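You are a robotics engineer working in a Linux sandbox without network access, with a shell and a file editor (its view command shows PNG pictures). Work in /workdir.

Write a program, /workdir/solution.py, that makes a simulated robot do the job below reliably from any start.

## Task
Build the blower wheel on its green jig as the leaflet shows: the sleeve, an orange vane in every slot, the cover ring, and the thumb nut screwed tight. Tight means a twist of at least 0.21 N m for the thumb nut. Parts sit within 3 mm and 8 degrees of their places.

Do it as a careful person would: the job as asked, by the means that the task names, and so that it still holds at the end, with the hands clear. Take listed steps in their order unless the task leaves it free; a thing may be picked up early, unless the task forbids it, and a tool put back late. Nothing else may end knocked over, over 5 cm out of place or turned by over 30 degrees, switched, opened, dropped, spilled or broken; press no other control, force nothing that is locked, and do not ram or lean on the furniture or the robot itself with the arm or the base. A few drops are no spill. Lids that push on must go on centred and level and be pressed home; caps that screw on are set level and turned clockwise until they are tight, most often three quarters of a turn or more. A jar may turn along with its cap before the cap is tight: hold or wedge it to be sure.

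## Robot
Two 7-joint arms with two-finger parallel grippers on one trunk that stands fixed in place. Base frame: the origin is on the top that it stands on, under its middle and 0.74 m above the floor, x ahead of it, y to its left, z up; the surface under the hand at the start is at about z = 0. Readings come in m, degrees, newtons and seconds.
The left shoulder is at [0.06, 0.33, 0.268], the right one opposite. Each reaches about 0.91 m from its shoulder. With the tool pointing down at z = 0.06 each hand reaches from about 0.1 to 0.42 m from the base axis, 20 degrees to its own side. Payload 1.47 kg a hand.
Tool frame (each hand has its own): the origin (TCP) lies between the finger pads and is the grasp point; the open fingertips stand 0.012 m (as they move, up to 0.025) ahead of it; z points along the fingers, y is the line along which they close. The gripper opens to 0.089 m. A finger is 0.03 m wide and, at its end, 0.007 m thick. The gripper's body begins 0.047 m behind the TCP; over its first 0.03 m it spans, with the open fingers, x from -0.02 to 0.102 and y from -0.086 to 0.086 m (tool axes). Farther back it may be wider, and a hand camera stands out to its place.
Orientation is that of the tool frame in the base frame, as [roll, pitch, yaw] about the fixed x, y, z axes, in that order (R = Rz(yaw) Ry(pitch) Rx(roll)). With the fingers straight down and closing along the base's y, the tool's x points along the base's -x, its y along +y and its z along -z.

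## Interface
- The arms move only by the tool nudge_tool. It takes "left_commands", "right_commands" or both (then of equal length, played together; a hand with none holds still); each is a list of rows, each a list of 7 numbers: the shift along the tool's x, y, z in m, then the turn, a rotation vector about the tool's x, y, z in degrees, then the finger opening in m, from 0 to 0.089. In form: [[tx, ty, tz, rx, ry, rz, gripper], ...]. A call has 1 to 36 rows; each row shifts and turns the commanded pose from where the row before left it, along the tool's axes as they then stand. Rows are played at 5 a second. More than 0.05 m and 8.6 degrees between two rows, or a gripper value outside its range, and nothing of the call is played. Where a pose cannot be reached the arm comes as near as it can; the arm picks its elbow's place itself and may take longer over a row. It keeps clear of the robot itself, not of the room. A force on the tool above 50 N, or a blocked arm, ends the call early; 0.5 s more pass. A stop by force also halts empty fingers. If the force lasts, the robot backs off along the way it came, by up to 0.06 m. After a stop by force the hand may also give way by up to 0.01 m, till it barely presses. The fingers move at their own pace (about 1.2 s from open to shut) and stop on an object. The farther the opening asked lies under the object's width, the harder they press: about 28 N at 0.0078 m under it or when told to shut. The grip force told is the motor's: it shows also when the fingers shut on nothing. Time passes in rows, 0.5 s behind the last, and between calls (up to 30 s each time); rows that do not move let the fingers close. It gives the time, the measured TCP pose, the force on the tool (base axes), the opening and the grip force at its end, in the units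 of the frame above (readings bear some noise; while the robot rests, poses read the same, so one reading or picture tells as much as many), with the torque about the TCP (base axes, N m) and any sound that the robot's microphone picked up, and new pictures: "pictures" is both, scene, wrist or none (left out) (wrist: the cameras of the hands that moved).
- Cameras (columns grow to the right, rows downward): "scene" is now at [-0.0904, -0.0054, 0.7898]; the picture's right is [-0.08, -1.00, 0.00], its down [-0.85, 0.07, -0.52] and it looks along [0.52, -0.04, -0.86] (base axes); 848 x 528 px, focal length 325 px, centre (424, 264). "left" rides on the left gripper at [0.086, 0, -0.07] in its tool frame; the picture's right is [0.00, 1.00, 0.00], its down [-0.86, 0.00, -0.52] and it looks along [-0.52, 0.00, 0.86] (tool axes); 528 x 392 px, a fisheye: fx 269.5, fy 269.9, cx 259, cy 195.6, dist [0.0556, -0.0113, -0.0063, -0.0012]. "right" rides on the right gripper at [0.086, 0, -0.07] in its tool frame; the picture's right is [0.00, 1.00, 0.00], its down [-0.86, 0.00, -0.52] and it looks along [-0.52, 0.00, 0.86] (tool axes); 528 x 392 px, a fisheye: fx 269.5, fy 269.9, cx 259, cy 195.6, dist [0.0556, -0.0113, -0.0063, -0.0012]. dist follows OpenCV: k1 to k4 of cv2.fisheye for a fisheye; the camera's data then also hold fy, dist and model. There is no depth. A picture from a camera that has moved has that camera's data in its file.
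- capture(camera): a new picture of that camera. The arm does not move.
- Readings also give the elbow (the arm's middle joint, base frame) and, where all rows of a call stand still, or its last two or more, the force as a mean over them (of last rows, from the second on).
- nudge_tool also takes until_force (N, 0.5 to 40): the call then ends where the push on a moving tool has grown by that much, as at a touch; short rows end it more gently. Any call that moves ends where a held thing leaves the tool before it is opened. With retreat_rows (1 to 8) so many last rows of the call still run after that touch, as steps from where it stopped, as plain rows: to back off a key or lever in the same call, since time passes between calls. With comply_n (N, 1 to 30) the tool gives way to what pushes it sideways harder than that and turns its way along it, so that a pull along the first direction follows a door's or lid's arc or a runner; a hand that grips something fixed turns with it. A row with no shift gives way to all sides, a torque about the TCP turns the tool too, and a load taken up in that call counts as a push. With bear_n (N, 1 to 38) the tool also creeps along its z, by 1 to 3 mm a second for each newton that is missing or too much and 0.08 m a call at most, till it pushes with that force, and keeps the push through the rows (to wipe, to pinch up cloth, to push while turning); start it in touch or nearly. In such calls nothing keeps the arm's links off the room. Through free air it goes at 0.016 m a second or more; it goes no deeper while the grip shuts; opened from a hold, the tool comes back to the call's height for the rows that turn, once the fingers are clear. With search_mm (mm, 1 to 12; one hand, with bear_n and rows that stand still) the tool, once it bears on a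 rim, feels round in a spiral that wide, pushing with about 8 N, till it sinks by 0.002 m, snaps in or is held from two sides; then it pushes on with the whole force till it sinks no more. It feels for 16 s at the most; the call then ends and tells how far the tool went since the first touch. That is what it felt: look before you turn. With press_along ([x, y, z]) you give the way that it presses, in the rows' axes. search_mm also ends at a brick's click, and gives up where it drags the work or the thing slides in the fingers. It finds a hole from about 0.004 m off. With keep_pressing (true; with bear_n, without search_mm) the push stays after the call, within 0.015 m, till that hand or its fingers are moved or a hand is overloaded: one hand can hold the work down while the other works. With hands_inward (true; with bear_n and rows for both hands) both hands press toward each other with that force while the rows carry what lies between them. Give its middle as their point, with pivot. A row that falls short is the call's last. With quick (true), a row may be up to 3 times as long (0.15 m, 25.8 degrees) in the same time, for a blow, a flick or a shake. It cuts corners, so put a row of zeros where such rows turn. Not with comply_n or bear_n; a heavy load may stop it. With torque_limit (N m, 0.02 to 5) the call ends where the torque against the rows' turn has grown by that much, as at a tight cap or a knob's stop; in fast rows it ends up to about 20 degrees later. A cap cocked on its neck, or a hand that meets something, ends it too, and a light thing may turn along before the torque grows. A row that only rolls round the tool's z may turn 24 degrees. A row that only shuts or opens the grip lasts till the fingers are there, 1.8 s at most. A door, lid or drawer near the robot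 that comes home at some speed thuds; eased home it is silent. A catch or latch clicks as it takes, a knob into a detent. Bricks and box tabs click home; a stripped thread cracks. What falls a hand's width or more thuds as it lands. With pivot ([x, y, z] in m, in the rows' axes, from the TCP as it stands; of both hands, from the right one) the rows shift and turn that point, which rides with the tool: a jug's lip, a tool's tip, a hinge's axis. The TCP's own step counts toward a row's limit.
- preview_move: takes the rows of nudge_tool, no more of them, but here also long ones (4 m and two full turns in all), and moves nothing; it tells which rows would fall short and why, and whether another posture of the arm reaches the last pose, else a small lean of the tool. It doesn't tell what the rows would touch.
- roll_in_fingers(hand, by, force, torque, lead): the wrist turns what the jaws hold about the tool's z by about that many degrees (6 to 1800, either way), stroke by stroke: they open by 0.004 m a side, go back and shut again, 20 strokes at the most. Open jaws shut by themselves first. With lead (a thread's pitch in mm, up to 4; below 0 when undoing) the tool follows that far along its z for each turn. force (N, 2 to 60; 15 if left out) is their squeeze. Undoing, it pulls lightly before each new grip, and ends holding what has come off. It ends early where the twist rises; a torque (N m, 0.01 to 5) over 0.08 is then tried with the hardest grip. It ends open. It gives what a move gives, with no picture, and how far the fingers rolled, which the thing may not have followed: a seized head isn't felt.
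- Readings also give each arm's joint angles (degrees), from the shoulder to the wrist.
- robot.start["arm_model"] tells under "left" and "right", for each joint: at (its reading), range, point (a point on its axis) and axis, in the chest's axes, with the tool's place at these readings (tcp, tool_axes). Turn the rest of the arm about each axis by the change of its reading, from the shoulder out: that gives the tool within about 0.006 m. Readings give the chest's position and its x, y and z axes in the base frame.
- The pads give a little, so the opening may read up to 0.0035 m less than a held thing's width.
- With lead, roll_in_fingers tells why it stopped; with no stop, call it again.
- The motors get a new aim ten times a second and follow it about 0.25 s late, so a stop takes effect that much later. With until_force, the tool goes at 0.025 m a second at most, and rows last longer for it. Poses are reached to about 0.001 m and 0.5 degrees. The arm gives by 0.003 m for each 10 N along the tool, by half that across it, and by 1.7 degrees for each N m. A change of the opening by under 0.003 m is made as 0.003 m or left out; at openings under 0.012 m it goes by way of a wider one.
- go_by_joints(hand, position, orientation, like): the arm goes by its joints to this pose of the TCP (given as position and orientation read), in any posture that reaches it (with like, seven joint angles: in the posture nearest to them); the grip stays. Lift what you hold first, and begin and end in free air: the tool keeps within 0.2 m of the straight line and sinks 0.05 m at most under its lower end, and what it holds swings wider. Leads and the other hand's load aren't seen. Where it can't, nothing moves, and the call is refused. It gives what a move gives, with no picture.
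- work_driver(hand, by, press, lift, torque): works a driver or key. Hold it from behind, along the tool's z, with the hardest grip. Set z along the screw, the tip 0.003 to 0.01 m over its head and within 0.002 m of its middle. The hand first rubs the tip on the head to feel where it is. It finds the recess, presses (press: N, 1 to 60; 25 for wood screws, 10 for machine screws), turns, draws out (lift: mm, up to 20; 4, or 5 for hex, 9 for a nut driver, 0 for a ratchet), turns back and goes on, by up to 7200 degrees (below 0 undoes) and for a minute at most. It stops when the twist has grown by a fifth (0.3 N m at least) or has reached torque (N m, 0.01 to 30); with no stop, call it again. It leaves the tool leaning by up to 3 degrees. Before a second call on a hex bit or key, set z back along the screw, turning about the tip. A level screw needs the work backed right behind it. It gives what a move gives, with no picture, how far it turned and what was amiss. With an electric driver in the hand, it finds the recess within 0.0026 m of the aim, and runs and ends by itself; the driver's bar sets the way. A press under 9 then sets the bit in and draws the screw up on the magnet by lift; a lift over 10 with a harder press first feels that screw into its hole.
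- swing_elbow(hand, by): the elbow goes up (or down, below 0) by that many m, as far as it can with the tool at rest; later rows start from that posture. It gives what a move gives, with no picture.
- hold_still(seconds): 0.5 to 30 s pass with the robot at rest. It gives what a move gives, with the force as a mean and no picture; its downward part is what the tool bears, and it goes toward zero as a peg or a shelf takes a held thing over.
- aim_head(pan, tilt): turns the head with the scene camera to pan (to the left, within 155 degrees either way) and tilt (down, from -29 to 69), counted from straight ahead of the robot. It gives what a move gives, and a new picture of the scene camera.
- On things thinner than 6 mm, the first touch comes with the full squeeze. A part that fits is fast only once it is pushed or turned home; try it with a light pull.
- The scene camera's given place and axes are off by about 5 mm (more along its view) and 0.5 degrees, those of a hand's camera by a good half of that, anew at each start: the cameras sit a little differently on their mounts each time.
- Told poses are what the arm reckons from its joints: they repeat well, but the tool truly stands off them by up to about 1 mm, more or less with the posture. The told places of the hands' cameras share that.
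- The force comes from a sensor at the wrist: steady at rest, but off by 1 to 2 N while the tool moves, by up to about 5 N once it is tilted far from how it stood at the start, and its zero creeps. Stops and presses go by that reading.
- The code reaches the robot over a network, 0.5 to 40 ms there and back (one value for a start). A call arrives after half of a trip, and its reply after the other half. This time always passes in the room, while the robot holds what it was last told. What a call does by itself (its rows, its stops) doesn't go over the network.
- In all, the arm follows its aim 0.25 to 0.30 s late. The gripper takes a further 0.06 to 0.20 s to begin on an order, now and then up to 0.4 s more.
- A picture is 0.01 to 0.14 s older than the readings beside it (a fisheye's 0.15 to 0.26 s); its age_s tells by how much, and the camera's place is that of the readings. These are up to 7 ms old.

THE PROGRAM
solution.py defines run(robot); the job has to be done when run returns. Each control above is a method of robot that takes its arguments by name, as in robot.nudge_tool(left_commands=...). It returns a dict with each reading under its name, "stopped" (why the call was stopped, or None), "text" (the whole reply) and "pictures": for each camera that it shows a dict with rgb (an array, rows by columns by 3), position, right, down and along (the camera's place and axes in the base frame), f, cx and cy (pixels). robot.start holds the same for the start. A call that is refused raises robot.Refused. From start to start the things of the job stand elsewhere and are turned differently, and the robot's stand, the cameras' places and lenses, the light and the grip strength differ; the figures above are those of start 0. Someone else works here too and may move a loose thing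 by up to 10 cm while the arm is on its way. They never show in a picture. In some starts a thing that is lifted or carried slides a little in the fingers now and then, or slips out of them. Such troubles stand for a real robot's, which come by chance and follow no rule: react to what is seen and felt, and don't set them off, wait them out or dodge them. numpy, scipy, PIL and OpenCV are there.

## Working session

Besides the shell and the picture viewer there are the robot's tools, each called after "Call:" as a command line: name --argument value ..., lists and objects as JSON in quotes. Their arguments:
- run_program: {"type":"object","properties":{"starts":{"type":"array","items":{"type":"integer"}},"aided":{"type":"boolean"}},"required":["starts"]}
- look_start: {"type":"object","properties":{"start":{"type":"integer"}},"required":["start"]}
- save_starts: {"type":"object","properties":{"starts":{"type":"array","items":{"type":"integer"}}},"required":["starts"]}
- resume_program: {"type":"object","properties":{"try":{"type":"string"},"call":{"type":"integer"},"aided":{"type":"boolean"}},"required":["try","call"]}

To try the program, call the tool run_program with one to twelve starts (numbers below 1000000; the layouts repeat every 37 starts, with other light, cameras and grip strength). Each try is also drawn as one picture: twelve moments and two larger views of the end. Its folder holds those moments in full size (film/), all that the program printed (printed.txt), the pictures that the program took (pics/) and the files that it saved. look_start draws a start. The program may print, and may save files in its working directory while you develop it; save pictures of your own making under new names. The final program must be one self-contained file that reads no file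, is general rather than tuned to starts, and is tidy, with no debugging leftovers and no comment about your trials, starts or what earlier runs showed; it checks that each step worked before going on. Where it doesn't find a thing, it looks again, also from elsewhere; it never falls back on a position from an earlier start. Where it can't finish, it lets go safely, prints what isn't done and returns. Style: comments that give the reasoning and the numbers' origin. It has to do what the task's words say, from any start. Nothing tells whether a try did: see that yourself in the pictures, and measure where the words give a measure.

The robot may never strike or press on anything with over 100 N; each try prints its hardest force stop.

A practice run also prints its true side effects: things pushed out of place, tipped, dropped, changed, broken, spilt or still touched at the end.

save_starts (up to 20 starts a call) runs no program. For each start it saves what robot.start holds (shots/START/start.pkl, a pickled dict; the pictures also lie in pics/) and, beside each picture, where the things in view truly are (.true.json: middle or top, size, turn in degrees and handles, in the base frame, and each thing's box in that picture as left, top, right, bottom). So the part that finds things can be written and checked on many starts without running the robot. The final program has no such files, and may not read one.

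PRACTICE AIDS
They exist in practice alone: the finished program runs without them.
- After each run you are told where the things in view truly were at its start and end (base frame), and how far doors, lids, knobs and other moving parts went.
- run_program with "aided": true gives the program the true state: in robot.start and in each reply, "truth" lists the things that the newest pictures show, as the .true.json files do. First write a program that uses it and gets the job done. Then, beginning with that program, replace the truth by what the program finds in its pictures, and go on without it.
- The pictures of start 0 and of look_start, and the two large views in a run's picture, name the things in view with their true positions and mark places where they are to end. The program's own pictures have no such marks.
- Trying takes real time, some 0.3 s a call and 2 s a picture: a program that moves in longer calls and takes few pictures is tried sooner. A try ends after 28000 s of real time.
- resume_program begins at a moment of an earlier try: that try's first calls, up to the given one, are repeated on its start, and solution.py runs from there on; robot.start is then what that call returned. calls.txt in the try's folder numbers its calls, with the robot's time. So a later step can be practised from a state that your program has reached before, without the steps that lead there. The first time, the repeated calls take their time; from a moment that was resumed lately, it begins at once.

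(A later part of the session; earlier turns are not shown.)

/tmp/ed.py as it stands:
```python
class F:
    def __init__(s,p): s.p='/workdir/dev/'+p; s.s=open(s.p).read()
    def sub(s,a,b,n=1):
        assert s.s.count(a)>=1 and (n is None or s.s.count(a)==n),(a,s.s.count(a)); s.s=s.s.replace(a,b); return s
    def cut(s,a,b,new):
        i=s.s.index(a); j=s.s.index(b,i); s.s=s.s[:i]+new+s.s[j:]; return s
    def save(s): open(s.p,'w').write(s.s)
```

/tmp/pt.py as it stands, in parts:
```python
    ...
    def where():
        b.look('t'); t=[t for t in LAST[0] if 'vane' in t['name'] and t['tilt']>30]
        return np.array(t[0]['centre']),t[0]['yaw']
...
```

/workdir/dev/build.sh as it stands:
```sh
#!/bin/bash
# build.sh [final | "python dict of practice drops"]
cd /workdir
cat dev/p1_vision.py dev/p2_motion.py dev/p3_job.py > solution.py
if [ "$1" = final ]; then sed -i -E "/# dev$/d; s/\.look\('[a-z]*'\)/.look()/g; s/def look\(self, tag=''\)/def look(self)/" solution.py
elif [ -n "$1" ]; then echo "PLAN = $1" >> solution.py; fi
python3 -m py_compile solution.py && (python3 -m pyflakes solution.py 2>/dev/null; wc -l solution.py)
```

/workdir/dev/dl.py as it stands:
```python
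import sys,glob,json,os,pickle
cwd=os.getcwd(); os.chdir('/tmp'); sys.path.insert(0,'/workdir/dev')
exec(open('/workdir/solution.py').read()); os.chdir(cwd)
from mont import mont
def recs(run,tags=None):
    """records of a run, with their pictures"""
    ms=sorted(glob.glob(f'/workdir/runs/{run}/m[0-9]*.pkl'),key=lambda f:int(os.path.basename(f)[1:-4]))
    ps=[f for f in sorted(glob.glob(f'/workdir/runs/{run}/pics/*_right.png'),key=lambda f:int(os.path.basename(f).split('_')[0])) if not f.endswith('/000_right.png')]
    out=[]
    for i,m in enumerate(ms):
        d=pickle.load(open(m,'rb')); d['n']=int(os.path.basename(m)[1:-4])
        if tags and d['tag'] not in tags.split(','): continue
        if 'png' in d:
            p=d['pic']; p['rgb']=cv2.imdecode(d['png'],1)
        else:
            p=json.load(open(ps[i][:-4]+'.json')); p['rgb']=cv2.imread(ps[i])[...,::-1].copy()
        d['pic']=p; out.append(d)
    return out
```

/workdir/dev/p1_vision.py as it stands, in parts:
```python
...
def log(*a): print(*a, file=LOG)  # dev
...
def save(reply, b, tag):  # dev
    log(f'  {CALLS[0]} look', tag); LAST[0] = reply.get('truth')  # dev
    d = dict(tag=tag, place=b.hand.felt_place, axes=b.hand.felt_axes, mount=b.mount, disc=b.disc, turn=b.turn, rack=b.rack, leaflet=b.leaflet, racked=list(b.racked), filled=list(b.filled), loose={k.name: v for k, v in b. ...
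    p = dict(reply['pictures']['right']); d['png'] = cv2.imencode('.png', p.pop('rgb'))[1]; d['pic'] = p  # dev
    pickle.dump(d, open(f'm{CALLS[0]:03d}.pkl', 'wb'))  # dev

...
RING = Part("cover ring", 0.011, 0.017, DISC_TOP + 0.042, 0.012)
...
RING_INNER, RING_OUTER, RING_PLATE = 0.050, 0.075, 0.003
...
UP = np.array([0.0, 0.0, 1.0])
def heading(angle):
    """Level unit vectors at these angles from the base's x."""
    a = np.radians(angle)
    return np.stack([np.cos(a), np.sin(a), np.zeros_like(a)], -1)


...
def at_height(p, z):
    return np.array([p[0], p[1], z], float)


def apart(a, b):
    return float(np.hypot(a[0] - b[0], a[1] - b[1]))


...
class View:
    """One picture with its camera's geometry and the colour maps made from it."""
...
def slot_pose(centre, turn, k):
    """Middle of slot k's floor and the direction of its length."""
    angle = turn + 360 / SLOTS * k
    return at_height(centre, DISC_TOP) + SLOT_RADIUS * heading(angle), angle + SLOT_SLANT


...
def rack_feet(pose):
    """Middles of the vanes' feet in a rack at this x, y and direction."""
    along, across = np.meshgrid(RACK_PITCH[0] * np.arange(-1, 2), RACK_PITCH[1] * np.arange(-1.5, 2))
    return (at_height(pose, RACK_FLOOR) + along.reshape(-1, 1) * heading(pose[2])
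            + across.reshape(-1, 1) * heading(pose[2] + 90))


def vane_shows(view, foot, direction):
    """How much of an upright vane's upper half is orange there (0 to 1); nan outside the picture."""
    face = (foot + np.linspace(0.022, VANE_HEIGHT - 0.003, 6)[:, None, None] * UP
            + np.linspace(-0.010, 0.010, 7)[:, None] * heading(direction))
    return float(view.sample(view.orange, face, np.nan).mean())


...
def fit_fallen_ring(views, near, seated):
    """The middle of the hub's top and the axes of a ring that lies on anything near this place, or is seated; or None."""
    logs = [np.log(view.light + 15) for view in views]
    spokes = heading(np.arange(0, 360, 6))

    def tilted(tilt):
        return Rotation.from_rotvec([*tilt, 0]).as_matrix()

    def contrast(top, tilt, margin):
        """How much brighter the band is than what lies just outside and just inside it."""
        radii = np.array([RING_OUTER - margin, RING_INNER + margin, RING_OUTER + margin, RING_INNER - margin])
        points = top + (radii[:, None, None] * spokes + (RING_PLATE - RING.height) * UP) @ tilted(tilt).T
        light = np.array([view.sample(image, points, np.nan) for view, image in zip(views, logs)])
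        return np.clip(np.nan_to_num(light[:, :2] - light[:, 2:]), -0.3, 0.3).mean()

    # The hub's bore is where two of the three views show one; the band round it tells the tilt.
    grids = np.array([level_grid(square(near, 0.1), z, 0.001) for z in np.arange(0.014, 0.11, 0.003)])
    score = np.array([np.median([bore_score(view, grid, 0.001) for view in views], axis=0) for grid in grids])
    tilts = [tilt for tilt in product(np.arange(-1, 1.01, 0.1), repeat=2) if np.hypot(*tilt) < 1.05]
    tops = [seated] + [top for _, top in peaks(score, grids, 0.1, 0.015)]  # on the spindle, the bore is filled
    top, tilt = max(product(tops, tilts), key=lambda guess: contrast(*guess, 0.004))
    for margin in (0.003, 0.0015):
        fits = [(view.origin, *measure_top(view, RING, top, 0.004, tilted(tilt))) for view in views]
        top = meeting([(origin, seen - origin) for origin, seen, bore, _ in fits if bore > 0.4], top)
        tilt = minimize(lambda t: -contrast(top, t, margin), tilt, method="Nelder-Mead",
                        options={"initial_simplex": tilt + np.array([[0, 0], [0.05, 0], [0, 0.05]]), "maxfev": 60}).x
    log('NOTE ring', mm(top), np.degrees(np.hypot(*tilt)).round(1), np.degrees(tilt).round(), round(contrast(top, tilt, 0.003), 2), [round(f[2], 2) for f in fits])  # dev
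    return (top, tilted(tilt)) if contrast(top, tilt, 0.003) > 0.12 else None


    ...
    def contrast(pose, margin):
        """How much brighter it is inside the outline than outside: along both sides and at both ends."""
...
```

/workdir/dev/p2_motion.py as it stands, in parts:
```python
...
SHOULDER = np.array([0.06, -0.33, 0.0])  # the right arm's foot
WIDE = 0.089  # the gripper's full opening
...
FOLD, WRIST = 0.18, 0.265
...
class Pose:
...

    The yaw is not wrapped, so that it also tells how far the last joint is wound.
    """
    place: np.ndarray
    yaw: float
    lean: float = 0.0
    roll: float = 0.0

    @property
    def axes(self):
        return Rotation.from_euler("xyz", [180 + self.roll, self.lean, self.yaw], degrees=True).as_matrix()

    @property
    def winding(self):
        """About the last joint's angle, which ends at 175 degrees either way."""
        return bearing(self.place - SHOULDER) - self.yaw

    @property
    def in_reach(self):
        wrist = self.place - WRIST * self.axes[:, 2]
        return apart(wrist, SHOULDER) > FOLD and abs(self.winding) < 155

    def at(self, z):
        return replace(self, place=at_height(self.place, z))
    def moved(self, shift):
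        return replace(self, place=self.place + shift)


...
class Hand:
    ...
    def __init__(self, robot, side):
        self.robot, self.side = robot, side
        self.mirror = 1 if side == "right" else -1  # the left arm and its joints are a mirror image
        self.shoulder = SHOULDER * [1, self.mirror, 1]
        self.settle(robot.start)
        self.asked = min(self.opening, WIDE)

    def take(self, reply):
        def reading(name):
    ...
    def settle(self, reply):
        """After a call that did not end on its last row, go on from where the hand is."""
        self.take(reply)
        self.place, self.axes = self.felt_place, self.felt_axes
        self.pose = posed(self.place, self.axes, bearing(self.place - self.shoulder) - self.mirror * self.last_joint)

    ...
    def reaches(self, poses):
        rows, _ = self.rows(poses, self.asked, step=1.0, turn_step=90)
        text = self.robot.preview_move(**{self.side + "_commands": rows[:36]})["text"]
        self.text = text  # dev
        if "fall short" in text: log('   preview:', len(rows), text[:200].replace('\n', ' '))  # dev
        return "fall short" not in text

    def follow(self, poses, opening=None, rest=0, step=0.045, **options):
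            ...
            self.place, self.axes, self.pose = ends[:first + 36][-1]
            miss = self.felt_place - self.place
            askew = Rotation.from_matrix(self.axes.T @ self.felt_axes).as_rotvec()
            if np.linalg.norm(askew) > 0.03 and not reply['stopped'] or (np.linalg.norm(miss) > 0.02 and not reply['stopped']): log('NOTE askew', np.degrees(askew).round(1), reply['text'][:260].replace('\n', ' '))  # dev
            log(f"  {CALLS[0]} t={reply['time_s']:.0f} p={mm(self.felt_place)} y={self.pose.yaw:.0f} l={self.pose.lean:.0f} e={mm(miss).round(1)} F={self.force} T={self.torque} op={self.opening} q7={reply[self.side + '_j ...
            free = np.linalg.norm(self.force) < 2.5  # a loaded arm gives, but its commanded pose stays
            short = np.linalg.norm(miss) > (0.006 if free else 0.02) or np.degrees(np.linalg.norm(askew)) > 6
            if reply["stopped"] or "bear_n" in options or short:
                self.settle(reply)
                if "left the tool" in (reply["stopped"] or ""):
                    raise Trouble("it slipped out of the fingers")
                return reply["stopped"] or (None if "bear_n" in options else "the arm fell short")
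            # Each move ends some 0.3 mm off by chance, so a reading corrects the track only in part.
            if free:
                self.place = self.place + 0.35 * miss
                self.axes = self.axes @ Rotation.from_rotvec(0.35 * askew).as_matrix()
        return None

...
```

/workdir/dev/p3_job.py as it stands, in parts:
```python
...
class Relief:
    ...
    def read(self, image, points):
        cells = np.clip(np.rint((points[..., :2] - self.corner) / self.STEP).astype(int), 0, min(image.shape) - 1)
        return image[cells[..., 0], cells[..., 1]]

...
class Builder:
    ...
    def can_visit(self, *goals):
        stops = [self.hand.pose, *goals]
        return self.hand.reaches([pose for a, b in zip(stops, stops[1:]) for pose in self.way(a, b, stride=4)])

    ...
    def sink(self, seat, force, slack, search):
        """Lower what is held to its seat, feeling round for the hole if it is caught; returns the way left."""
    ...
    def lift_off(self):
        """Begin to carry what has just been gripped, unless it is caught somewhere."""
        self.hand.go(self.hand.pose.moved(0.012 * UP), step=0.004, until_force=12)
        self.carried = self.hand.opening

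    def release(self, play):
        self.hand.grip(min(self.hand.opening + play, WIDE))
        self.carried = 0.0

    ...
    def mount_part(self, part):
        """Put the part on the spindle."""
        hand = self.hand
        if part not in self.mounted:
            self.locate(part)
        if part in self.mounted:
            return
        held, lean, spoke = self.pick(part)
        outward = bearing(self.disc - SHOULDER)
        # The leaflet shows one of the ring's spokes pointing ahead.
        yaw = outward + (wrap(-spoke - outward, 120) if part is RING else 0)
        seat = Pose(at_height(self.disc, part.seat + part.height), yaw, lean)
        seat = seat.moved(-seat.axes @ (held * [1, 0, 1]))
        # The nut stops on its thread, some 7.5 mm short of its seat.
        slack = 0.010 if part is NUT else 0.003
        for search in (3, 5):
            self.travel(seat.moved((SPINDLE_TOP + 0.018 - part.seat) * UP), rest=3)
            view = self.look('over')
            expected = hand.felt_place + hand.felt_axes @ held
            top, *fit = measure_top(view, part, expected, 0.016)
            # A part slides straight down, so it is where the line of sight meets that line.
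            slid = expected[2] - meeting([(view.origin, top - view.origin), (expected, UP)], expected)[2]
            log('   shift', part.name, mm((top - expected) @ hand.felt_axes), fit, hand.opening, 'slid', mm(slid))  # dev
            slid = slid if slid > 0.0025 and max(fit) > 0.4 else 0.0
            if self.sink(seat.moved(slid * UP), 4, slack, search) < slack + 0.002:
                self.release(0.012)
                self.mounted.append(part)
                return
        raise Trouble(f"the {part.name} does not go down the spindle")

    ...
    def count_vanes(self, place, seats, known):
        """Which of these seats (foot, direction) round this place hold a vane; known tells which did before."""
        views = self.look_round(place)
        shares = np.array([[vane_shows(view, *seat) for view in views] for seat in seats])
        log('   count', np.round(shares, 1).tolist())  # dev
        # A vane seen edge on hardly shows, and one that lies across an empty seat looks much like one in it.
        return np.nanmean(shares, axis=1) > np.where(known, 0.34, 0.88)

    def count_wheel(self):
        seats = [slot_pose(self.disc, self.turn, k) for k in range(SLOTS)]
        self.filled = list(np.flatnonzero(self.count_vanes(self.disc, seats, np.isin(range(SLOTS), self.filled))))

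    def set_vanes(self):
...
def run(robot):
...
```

View /tmp/m.png

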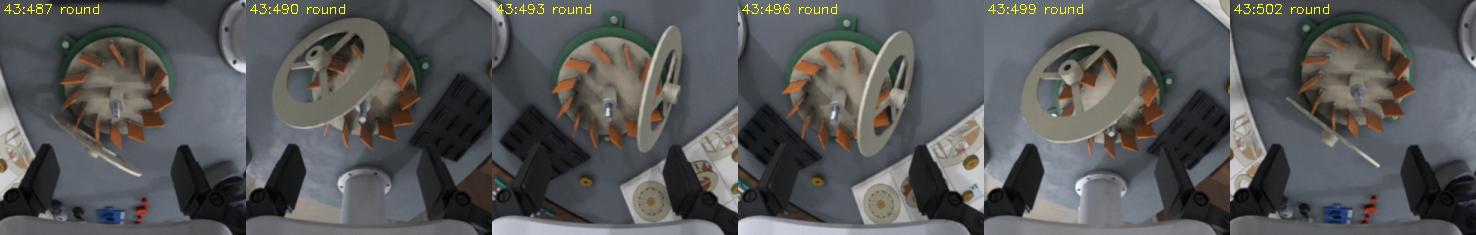

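```bash
cd /workdir; cat > /tmp/e1.py <<'EOF'
exec(open('/tmp/ed.py').read())
f=F('p1_vision.py')
f.sub('''    top, tilt = max(product(tops, tilts), key=lambda guess: contrast(*guess, 0.004))
''','''    guesses = list(product(tops, tilts))
    # Leaning on the wheel with its edge on the table, it may be too steep for the bore to show twice.
    for side, slope, reach in product(range(0, 360, 6), np.arange(0.5, 1.3, 0.1), np.arange(0.06, 0.12, 0.006)):
        tilt = slope * heading(side + 90)[:2]
        plate = at_height(seated, RING_OUTER * np.sin(slope) + RING_PLATE) + reach * heading(side)
        guesses.append((plate + (RING.height - RING_PLATE) * tilted(tilt)[:, 2], tilt))
    guess = np.concatenate(max(guesses, key=lambda guess: contrast(*guess, 0.004)))
    top, tilt = np.split(minimize(lambda x: -contrast(x[:3], x[3:], 0.003), guess, method="Nelder-Mead", options={
        "initial_simplex": guess + np.r_[np.zeros((1, 5)), np.diag([0.003] * 3 + [0.05] * 2)], "maxfev": 200}).x, [3])
''')
f.save()
f=F('p2_motion.py')
f.sub('''    @property
    def in_reach(self):
        wrist = self.place - WRIST * self.axes[:, 2]
        return apart(wrist, SHOULDER) > FOLD and abs(self.winding) < 155
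''','''    @property
    def wrist(self):
        return self.place - WRIST * self.axes[:, 2]

    @property
    def in_reach(self):
        return apart(self.wrist, SHOULDER) > FOLD and abs(self.winding) < 155
''')
f.sub('''        self.asked = min(self.opening, WIDE)
''','''        self.asked = min(self.opening, WIDE)
        self.denied = []  # goals that the arm did not get to, whatever the preview had said
''')
f.sub('''                self.settle(reply)
                if "left the tool"''','''                self.settle(reply)
                if short and "out of reach" in reply["text"]:
                    self.denied += poses[-1:]
                if "left the tool"''')
f.save()
f=F('p3_job.py')
f.sub('''        stops = [self.hand.pose, *goals]
        return self.hand.reaches(''','''        if any(max(goal.place[2], other.place[2]) < 0.15 and apart(goal.wrist, other.wrist) < 0.02
               for goal in goals for other in self.hand.denied):
            return False
        stops = [self.hand.pose, *goals]
        return self.hand.reaches(''')
f.sub('''            if self.sink(seat.moved(slid * UP), 4, slack, search) < slack + 0.002:
                self.release(0.012)
                self.mounted.append(part)
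                return
''','''            # If anything goes wrong from here on, it is let go where it is: a nut on its thread would lift the wheel.
            self.carried, self.lost_at = 0.0, self.disc
            if self.sink(seat.moved(slid * UP), 4, slack, search) < slack + 0.002:
                self.release(0.012)
                self.mounted.append(part)
                return
            self.lift_off()
''')
f.cut('''        shares = np.array([[vane_shows(view, *seat)''','''    def count_wheel''','''        shares = np.array([[vane_shows(view, *seat) for view in views] for seat in seats])
        # A vane seen edge on hardly shows, and one that lies across an empty seat looks much like one in it.
        facing = np.array([[(view.origin - foot) @ heading(direction + 90) for view in views] for foot, direction in seats])
        weights = facing ** 2 * np.isfinite(shares) + 1e-12
        shares = np.average(np.nan_to_num(shares), axis=1, weights=weights)
        log('   count', np.round(shares, 2).tolist())  # dev
        return shares > np.where(known, 0.4, 0.88)

''')
f.save()
EOF
python3 /tmp/e1.py; dev/build.sh; cat > /tmp/tc.py <<'EOF'
import sys; sys.path.insert(0,'/workdir/dev')
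from dl import *
import dl; dl.log=lambda *a:None
from multiprocessing import Pool
def job(run):
    try: ds=recs(run,'round')
    except Exception: return []
    out=[]; i=0
    while i<len(ds)-2:
        g=ds[i:i+3]
        if max(apart(d['place'],g[0]['place']) for d in g)>0.01 or g[2]['n']-g[0]['n']>10: i+=1; continue
        i+=3; d=g[0]
        T=[t for x in g for t in (x.get('truth') or []) if 'vane' in t['name']]
        if not T or d['rack'] is None: continue
        if apart(d['place'],d['disc'])<0.003: kind='wheel'; seats=[slot_pose(d['disc'],d['turn'],k) for k in range(12)]
        elif apart(d['place'],d['rack'])<0.003: kind='rack'; seats=[(f,d['rack'][2]) for f in rack_feet(d['rack'])]
        else: continue
        if any('ring' in t['name'] and t['centre'][2]>0.02 for x in g for t in x['truth']): continue
        if any('disc' in t['name'] and apart(t['centre'],d['disc'])>0.01 for x in g for t in x['truth']): continue
        views=[View(x['pic'],x['mount']) for x in g]
        shares=np.array([[vane_shows(v,*s) for v in views] for s in seats])
        facing=np.array([[(v.origin-f)@heading(a+90) for v in views] for f,a in seats]); w=facing**2*np.isfinite(shares)+1e-12
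        sh=np.average(np.nan_to_num(shares),axis=1,weights=w)
        for (f,a),s in zip(seats,sh):
            there=any(np.linalg.norm(np.array(t['centre'])-f-0.021*UP)<0.004 for t in T)
            out.append((kind,there,float(s),run,d['n']))
    return out
R=sum(Pool(2).map(job,[os.path.basename(f) for f in sorted(glob.glob('/workdir/runs/04[12]*')+glob.glob('/workdir/runs/037*'))]),[])
for kind in('wheel','rack'):
    a=sorted((round(s,2),r[4:],n) for k,t,s,r,n in R if k==kind and t); b=sorted((round(s,2),r[4:],n) for k,t,s,r,n in R if k==kind and not t)
    print(kind,len(a),np.percentile([x[0] for x in a],[1,5,25,50]),a[:5],'| empty',len(b),b[-12:])
EOF
python3 /tmp/tc.py; cat > /tmp/tr.py <<'EOF'
import sys; sys.path.insert(0,'/workdir/dev')
from dl import *
import dl
from multiprocessing import Pool
def job(run):
    try: ds=recs(run,'round')
    except Exception: return []
    out=[]; i=0; cnt=0
    while i<len(ds)-2:
        g=ds[i:i+3]
        if max(apart(d['place'],g[0]['place']) for d in g)>0.01 or g[2]['n']-g[0]['n']>10: i+=1; continue
        i+=3; d=g[0]
        T=[t for x in g for t in (x.get('truth') or []) if 'ring' in t['name']]
        if not T or len(d['filled'])<12 or 'cover ring' in d['loose'] or cnt>1: continue
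        t=T[0]
        if apart(t['centre'],d['place'])>0.12: continue
        cnt+=1; L=[]; dl.log=lambda *a:L.append(a); t0=time.time()
        r=fit_fallen_ring([View(x['pic'],x['mount']) for x in g],at_height(d['place'],0.017),at_height(d['disc'],0.084))
        out.append(f"{run[:3]}:{run[9:]} tilt {t['tilt']}: "+('NONE' if r is None else f"e={np.linalg.norm(r[0]-0.0085*r[1][:,2]-t['centre'])*1000:.1f}")+f" {L[-1][2]} c{L[-1][4]:.2f}")
    return out
print(*sum(Pool(2).map(job,[os.path.basename(f) for f in sorted(glob.glob('/workdir/runs/042*')+glob.glob('/workdir/runs/036*'))]),[]),sep='; ')
EOF
python3 /tmp/tr.py
```

```text
1869 solution.py
wheel 1192 [0.8191 0.86   0.93   0.96  ] [(0.7, 'start12', 910), (0.73, 'start12', 1152), (0.75, 'start12', 2126), (0.76, 'start51', 525), (0.78, 'start13', 355)] | empty 692 [(0.14, 'start54', 161), (0.19, 'start39', 235), (0.21, 'start13', 175), (0.24, 'start51', 55), (0.25, 'start39', 235), (0.39, 'start28', 55), (0.46, 'start54', 161), (0.7, 'start28', 55), (0.79, 'start41', 652), (0.8, 'start4', 83), (0.82, 'start41', 588), (0.86, 'start54', 262)]
rack 393 [0.94 0.98 1.   1.  ] [(0.82, 'start45', 181), (0.82, 'start45', 273), (0.88, 'start54', 46), (0.94, 'start45', 46), (0.94, 'start72', 238)] | empty 747 [(0.48, 'start35', 610), (0.49, 'start35', 575), (0.53, 'start35', 336), (0.55, 'start35', 223), (0.61, 'start45', 181), (0.65, 'start39', 75), (0.66, 'start49', 428), (0.73, 'start35', 223), (0.74, 'start35', 46), (0.75, 'start35', 336), (0.8, 'start12', 60), (0.83, 'start48', 88)]
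036:0 tilt 0: e=0.6 0.8 c0.29; 036:0 tilt 13: e=0.9 13.4 c0.29; 036:2 tilt 3: e=0.3 1.9 c0.29; 036:2 tilt 0: e=0.5 0.6 c0.29; 036:3 tilt 0: e=0.9 0.4 c0.29; 036:33 tilt 33: e=1.6 32.3 c0.21; 036:33 tilt 33: e=1.0 32.4 c0.25; 036:34 tilt 0: e=0.4 1.1 c0.29; 036:34 tilt 28: e=0.4 27.1 c0.24; 036:36 tilt 0: e=0.7 0.7 c0.29; 036:36 tilt 0: e=1.3 0.5 c0.29; 036:6 tilt 0: e=0.8 0.9 c0.29; 036:6 tilt 13: e=0.5 13.5 c0.29; 042:38 tilt 0: e=4.2 4.6 c0.25; 042:41 tilt 43: e=1.6 43.2 c0.24; 042:41 tilt 0: NONE 51.1 c0.10; 042:43 tilt 57: NONE 33.1 c0.05; 042:43 tilt 57: NONE 30.8 c0.04; 042:52 tilt 0: e=0.6 0.3 c0.29; 042:52 tilt 0: e=0.7 0.8 c0.29; 042:55 tilt 0: e=1.5 0.9 c0.29; 042:55 tilt 0: e=1.4 1.0 c0.29; 042:57 tilt 0: e=0.7 0.9 c0.29; 042:57 tilt 0: e=2.0 2.6 c0.29; 042:59 tilt 0: e=1.4 0.9 c0.29; 042:59 tilt 0: e=0.6 1.8 c0.29; 042:62 tilt 0: e=0.8 0.5 c0.29
```

```bash
cd /workdir && ls dev && wc -l dev/p*.py solution.py && cat dev/build.sh && ls runs | tail -20
```

```text
build.sh
chk.py
crop.py
dl.py
e1.py
g1.py
g2.py
g3.py
geo.py
held.py
lib0.py
mk.py
mont.py
notes.sh
p1_v2.py
p1_v4.py
p1_v5.py
p1_vision.py
p2_motion.py
p3_job.py
p3_job_v1.py
p3_job_v2.py
p3_job_v3.py
p3_job_v4.py
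p3_job_v5.py
rep.py
strays.py
t1.py
t2.py
t3.py
   477 dev/p1_v2.py
   658 dev/p1_v4.py
   701 dev/p1_v5.py
   711 dev/p1_vision.py
   166 dev/p2_motion.py
   992 dev/p3_job.py
   318 dev/p3_job_v1.py
   408 dev/p3_job_v2.py
   705 dev/p3_job_v3.py
   805 dev/p3_job_v4.py
   926 dev/p3_job_v5.py
  1869 solution.py
  8736 total
#!/bin/bash
# build.sh [final | "python dict of practice drops"]
cd /workdir
cat dev/p1_vision.py dev/p2_motion.py dev/p3_job.py > solution.py
if [ "$1" = final ]; then sed -i -E "/# dev$/d; s/\.look\('[a-z]*'\)/.look()/g; s/def look\(self, tag=''\)/def look(self)/" solution.py
elif [ -n "$1" ]; then echo "PLAN = $1" >> solution.py; fi
python3 -m py_compile solution.py && (python3 -m pyflakes solution.py 2>/dev/null; wc -l solution.py)
041_start40
041_start42
041_start45
041_start49
041_start51
041_start54
041_start57
041_start64
041_start72
042_start38
042_start41
042_start43
042_start46
042_start48
042_start52
042_start55
042_start57
042_start59
042_start62
043_start46
```

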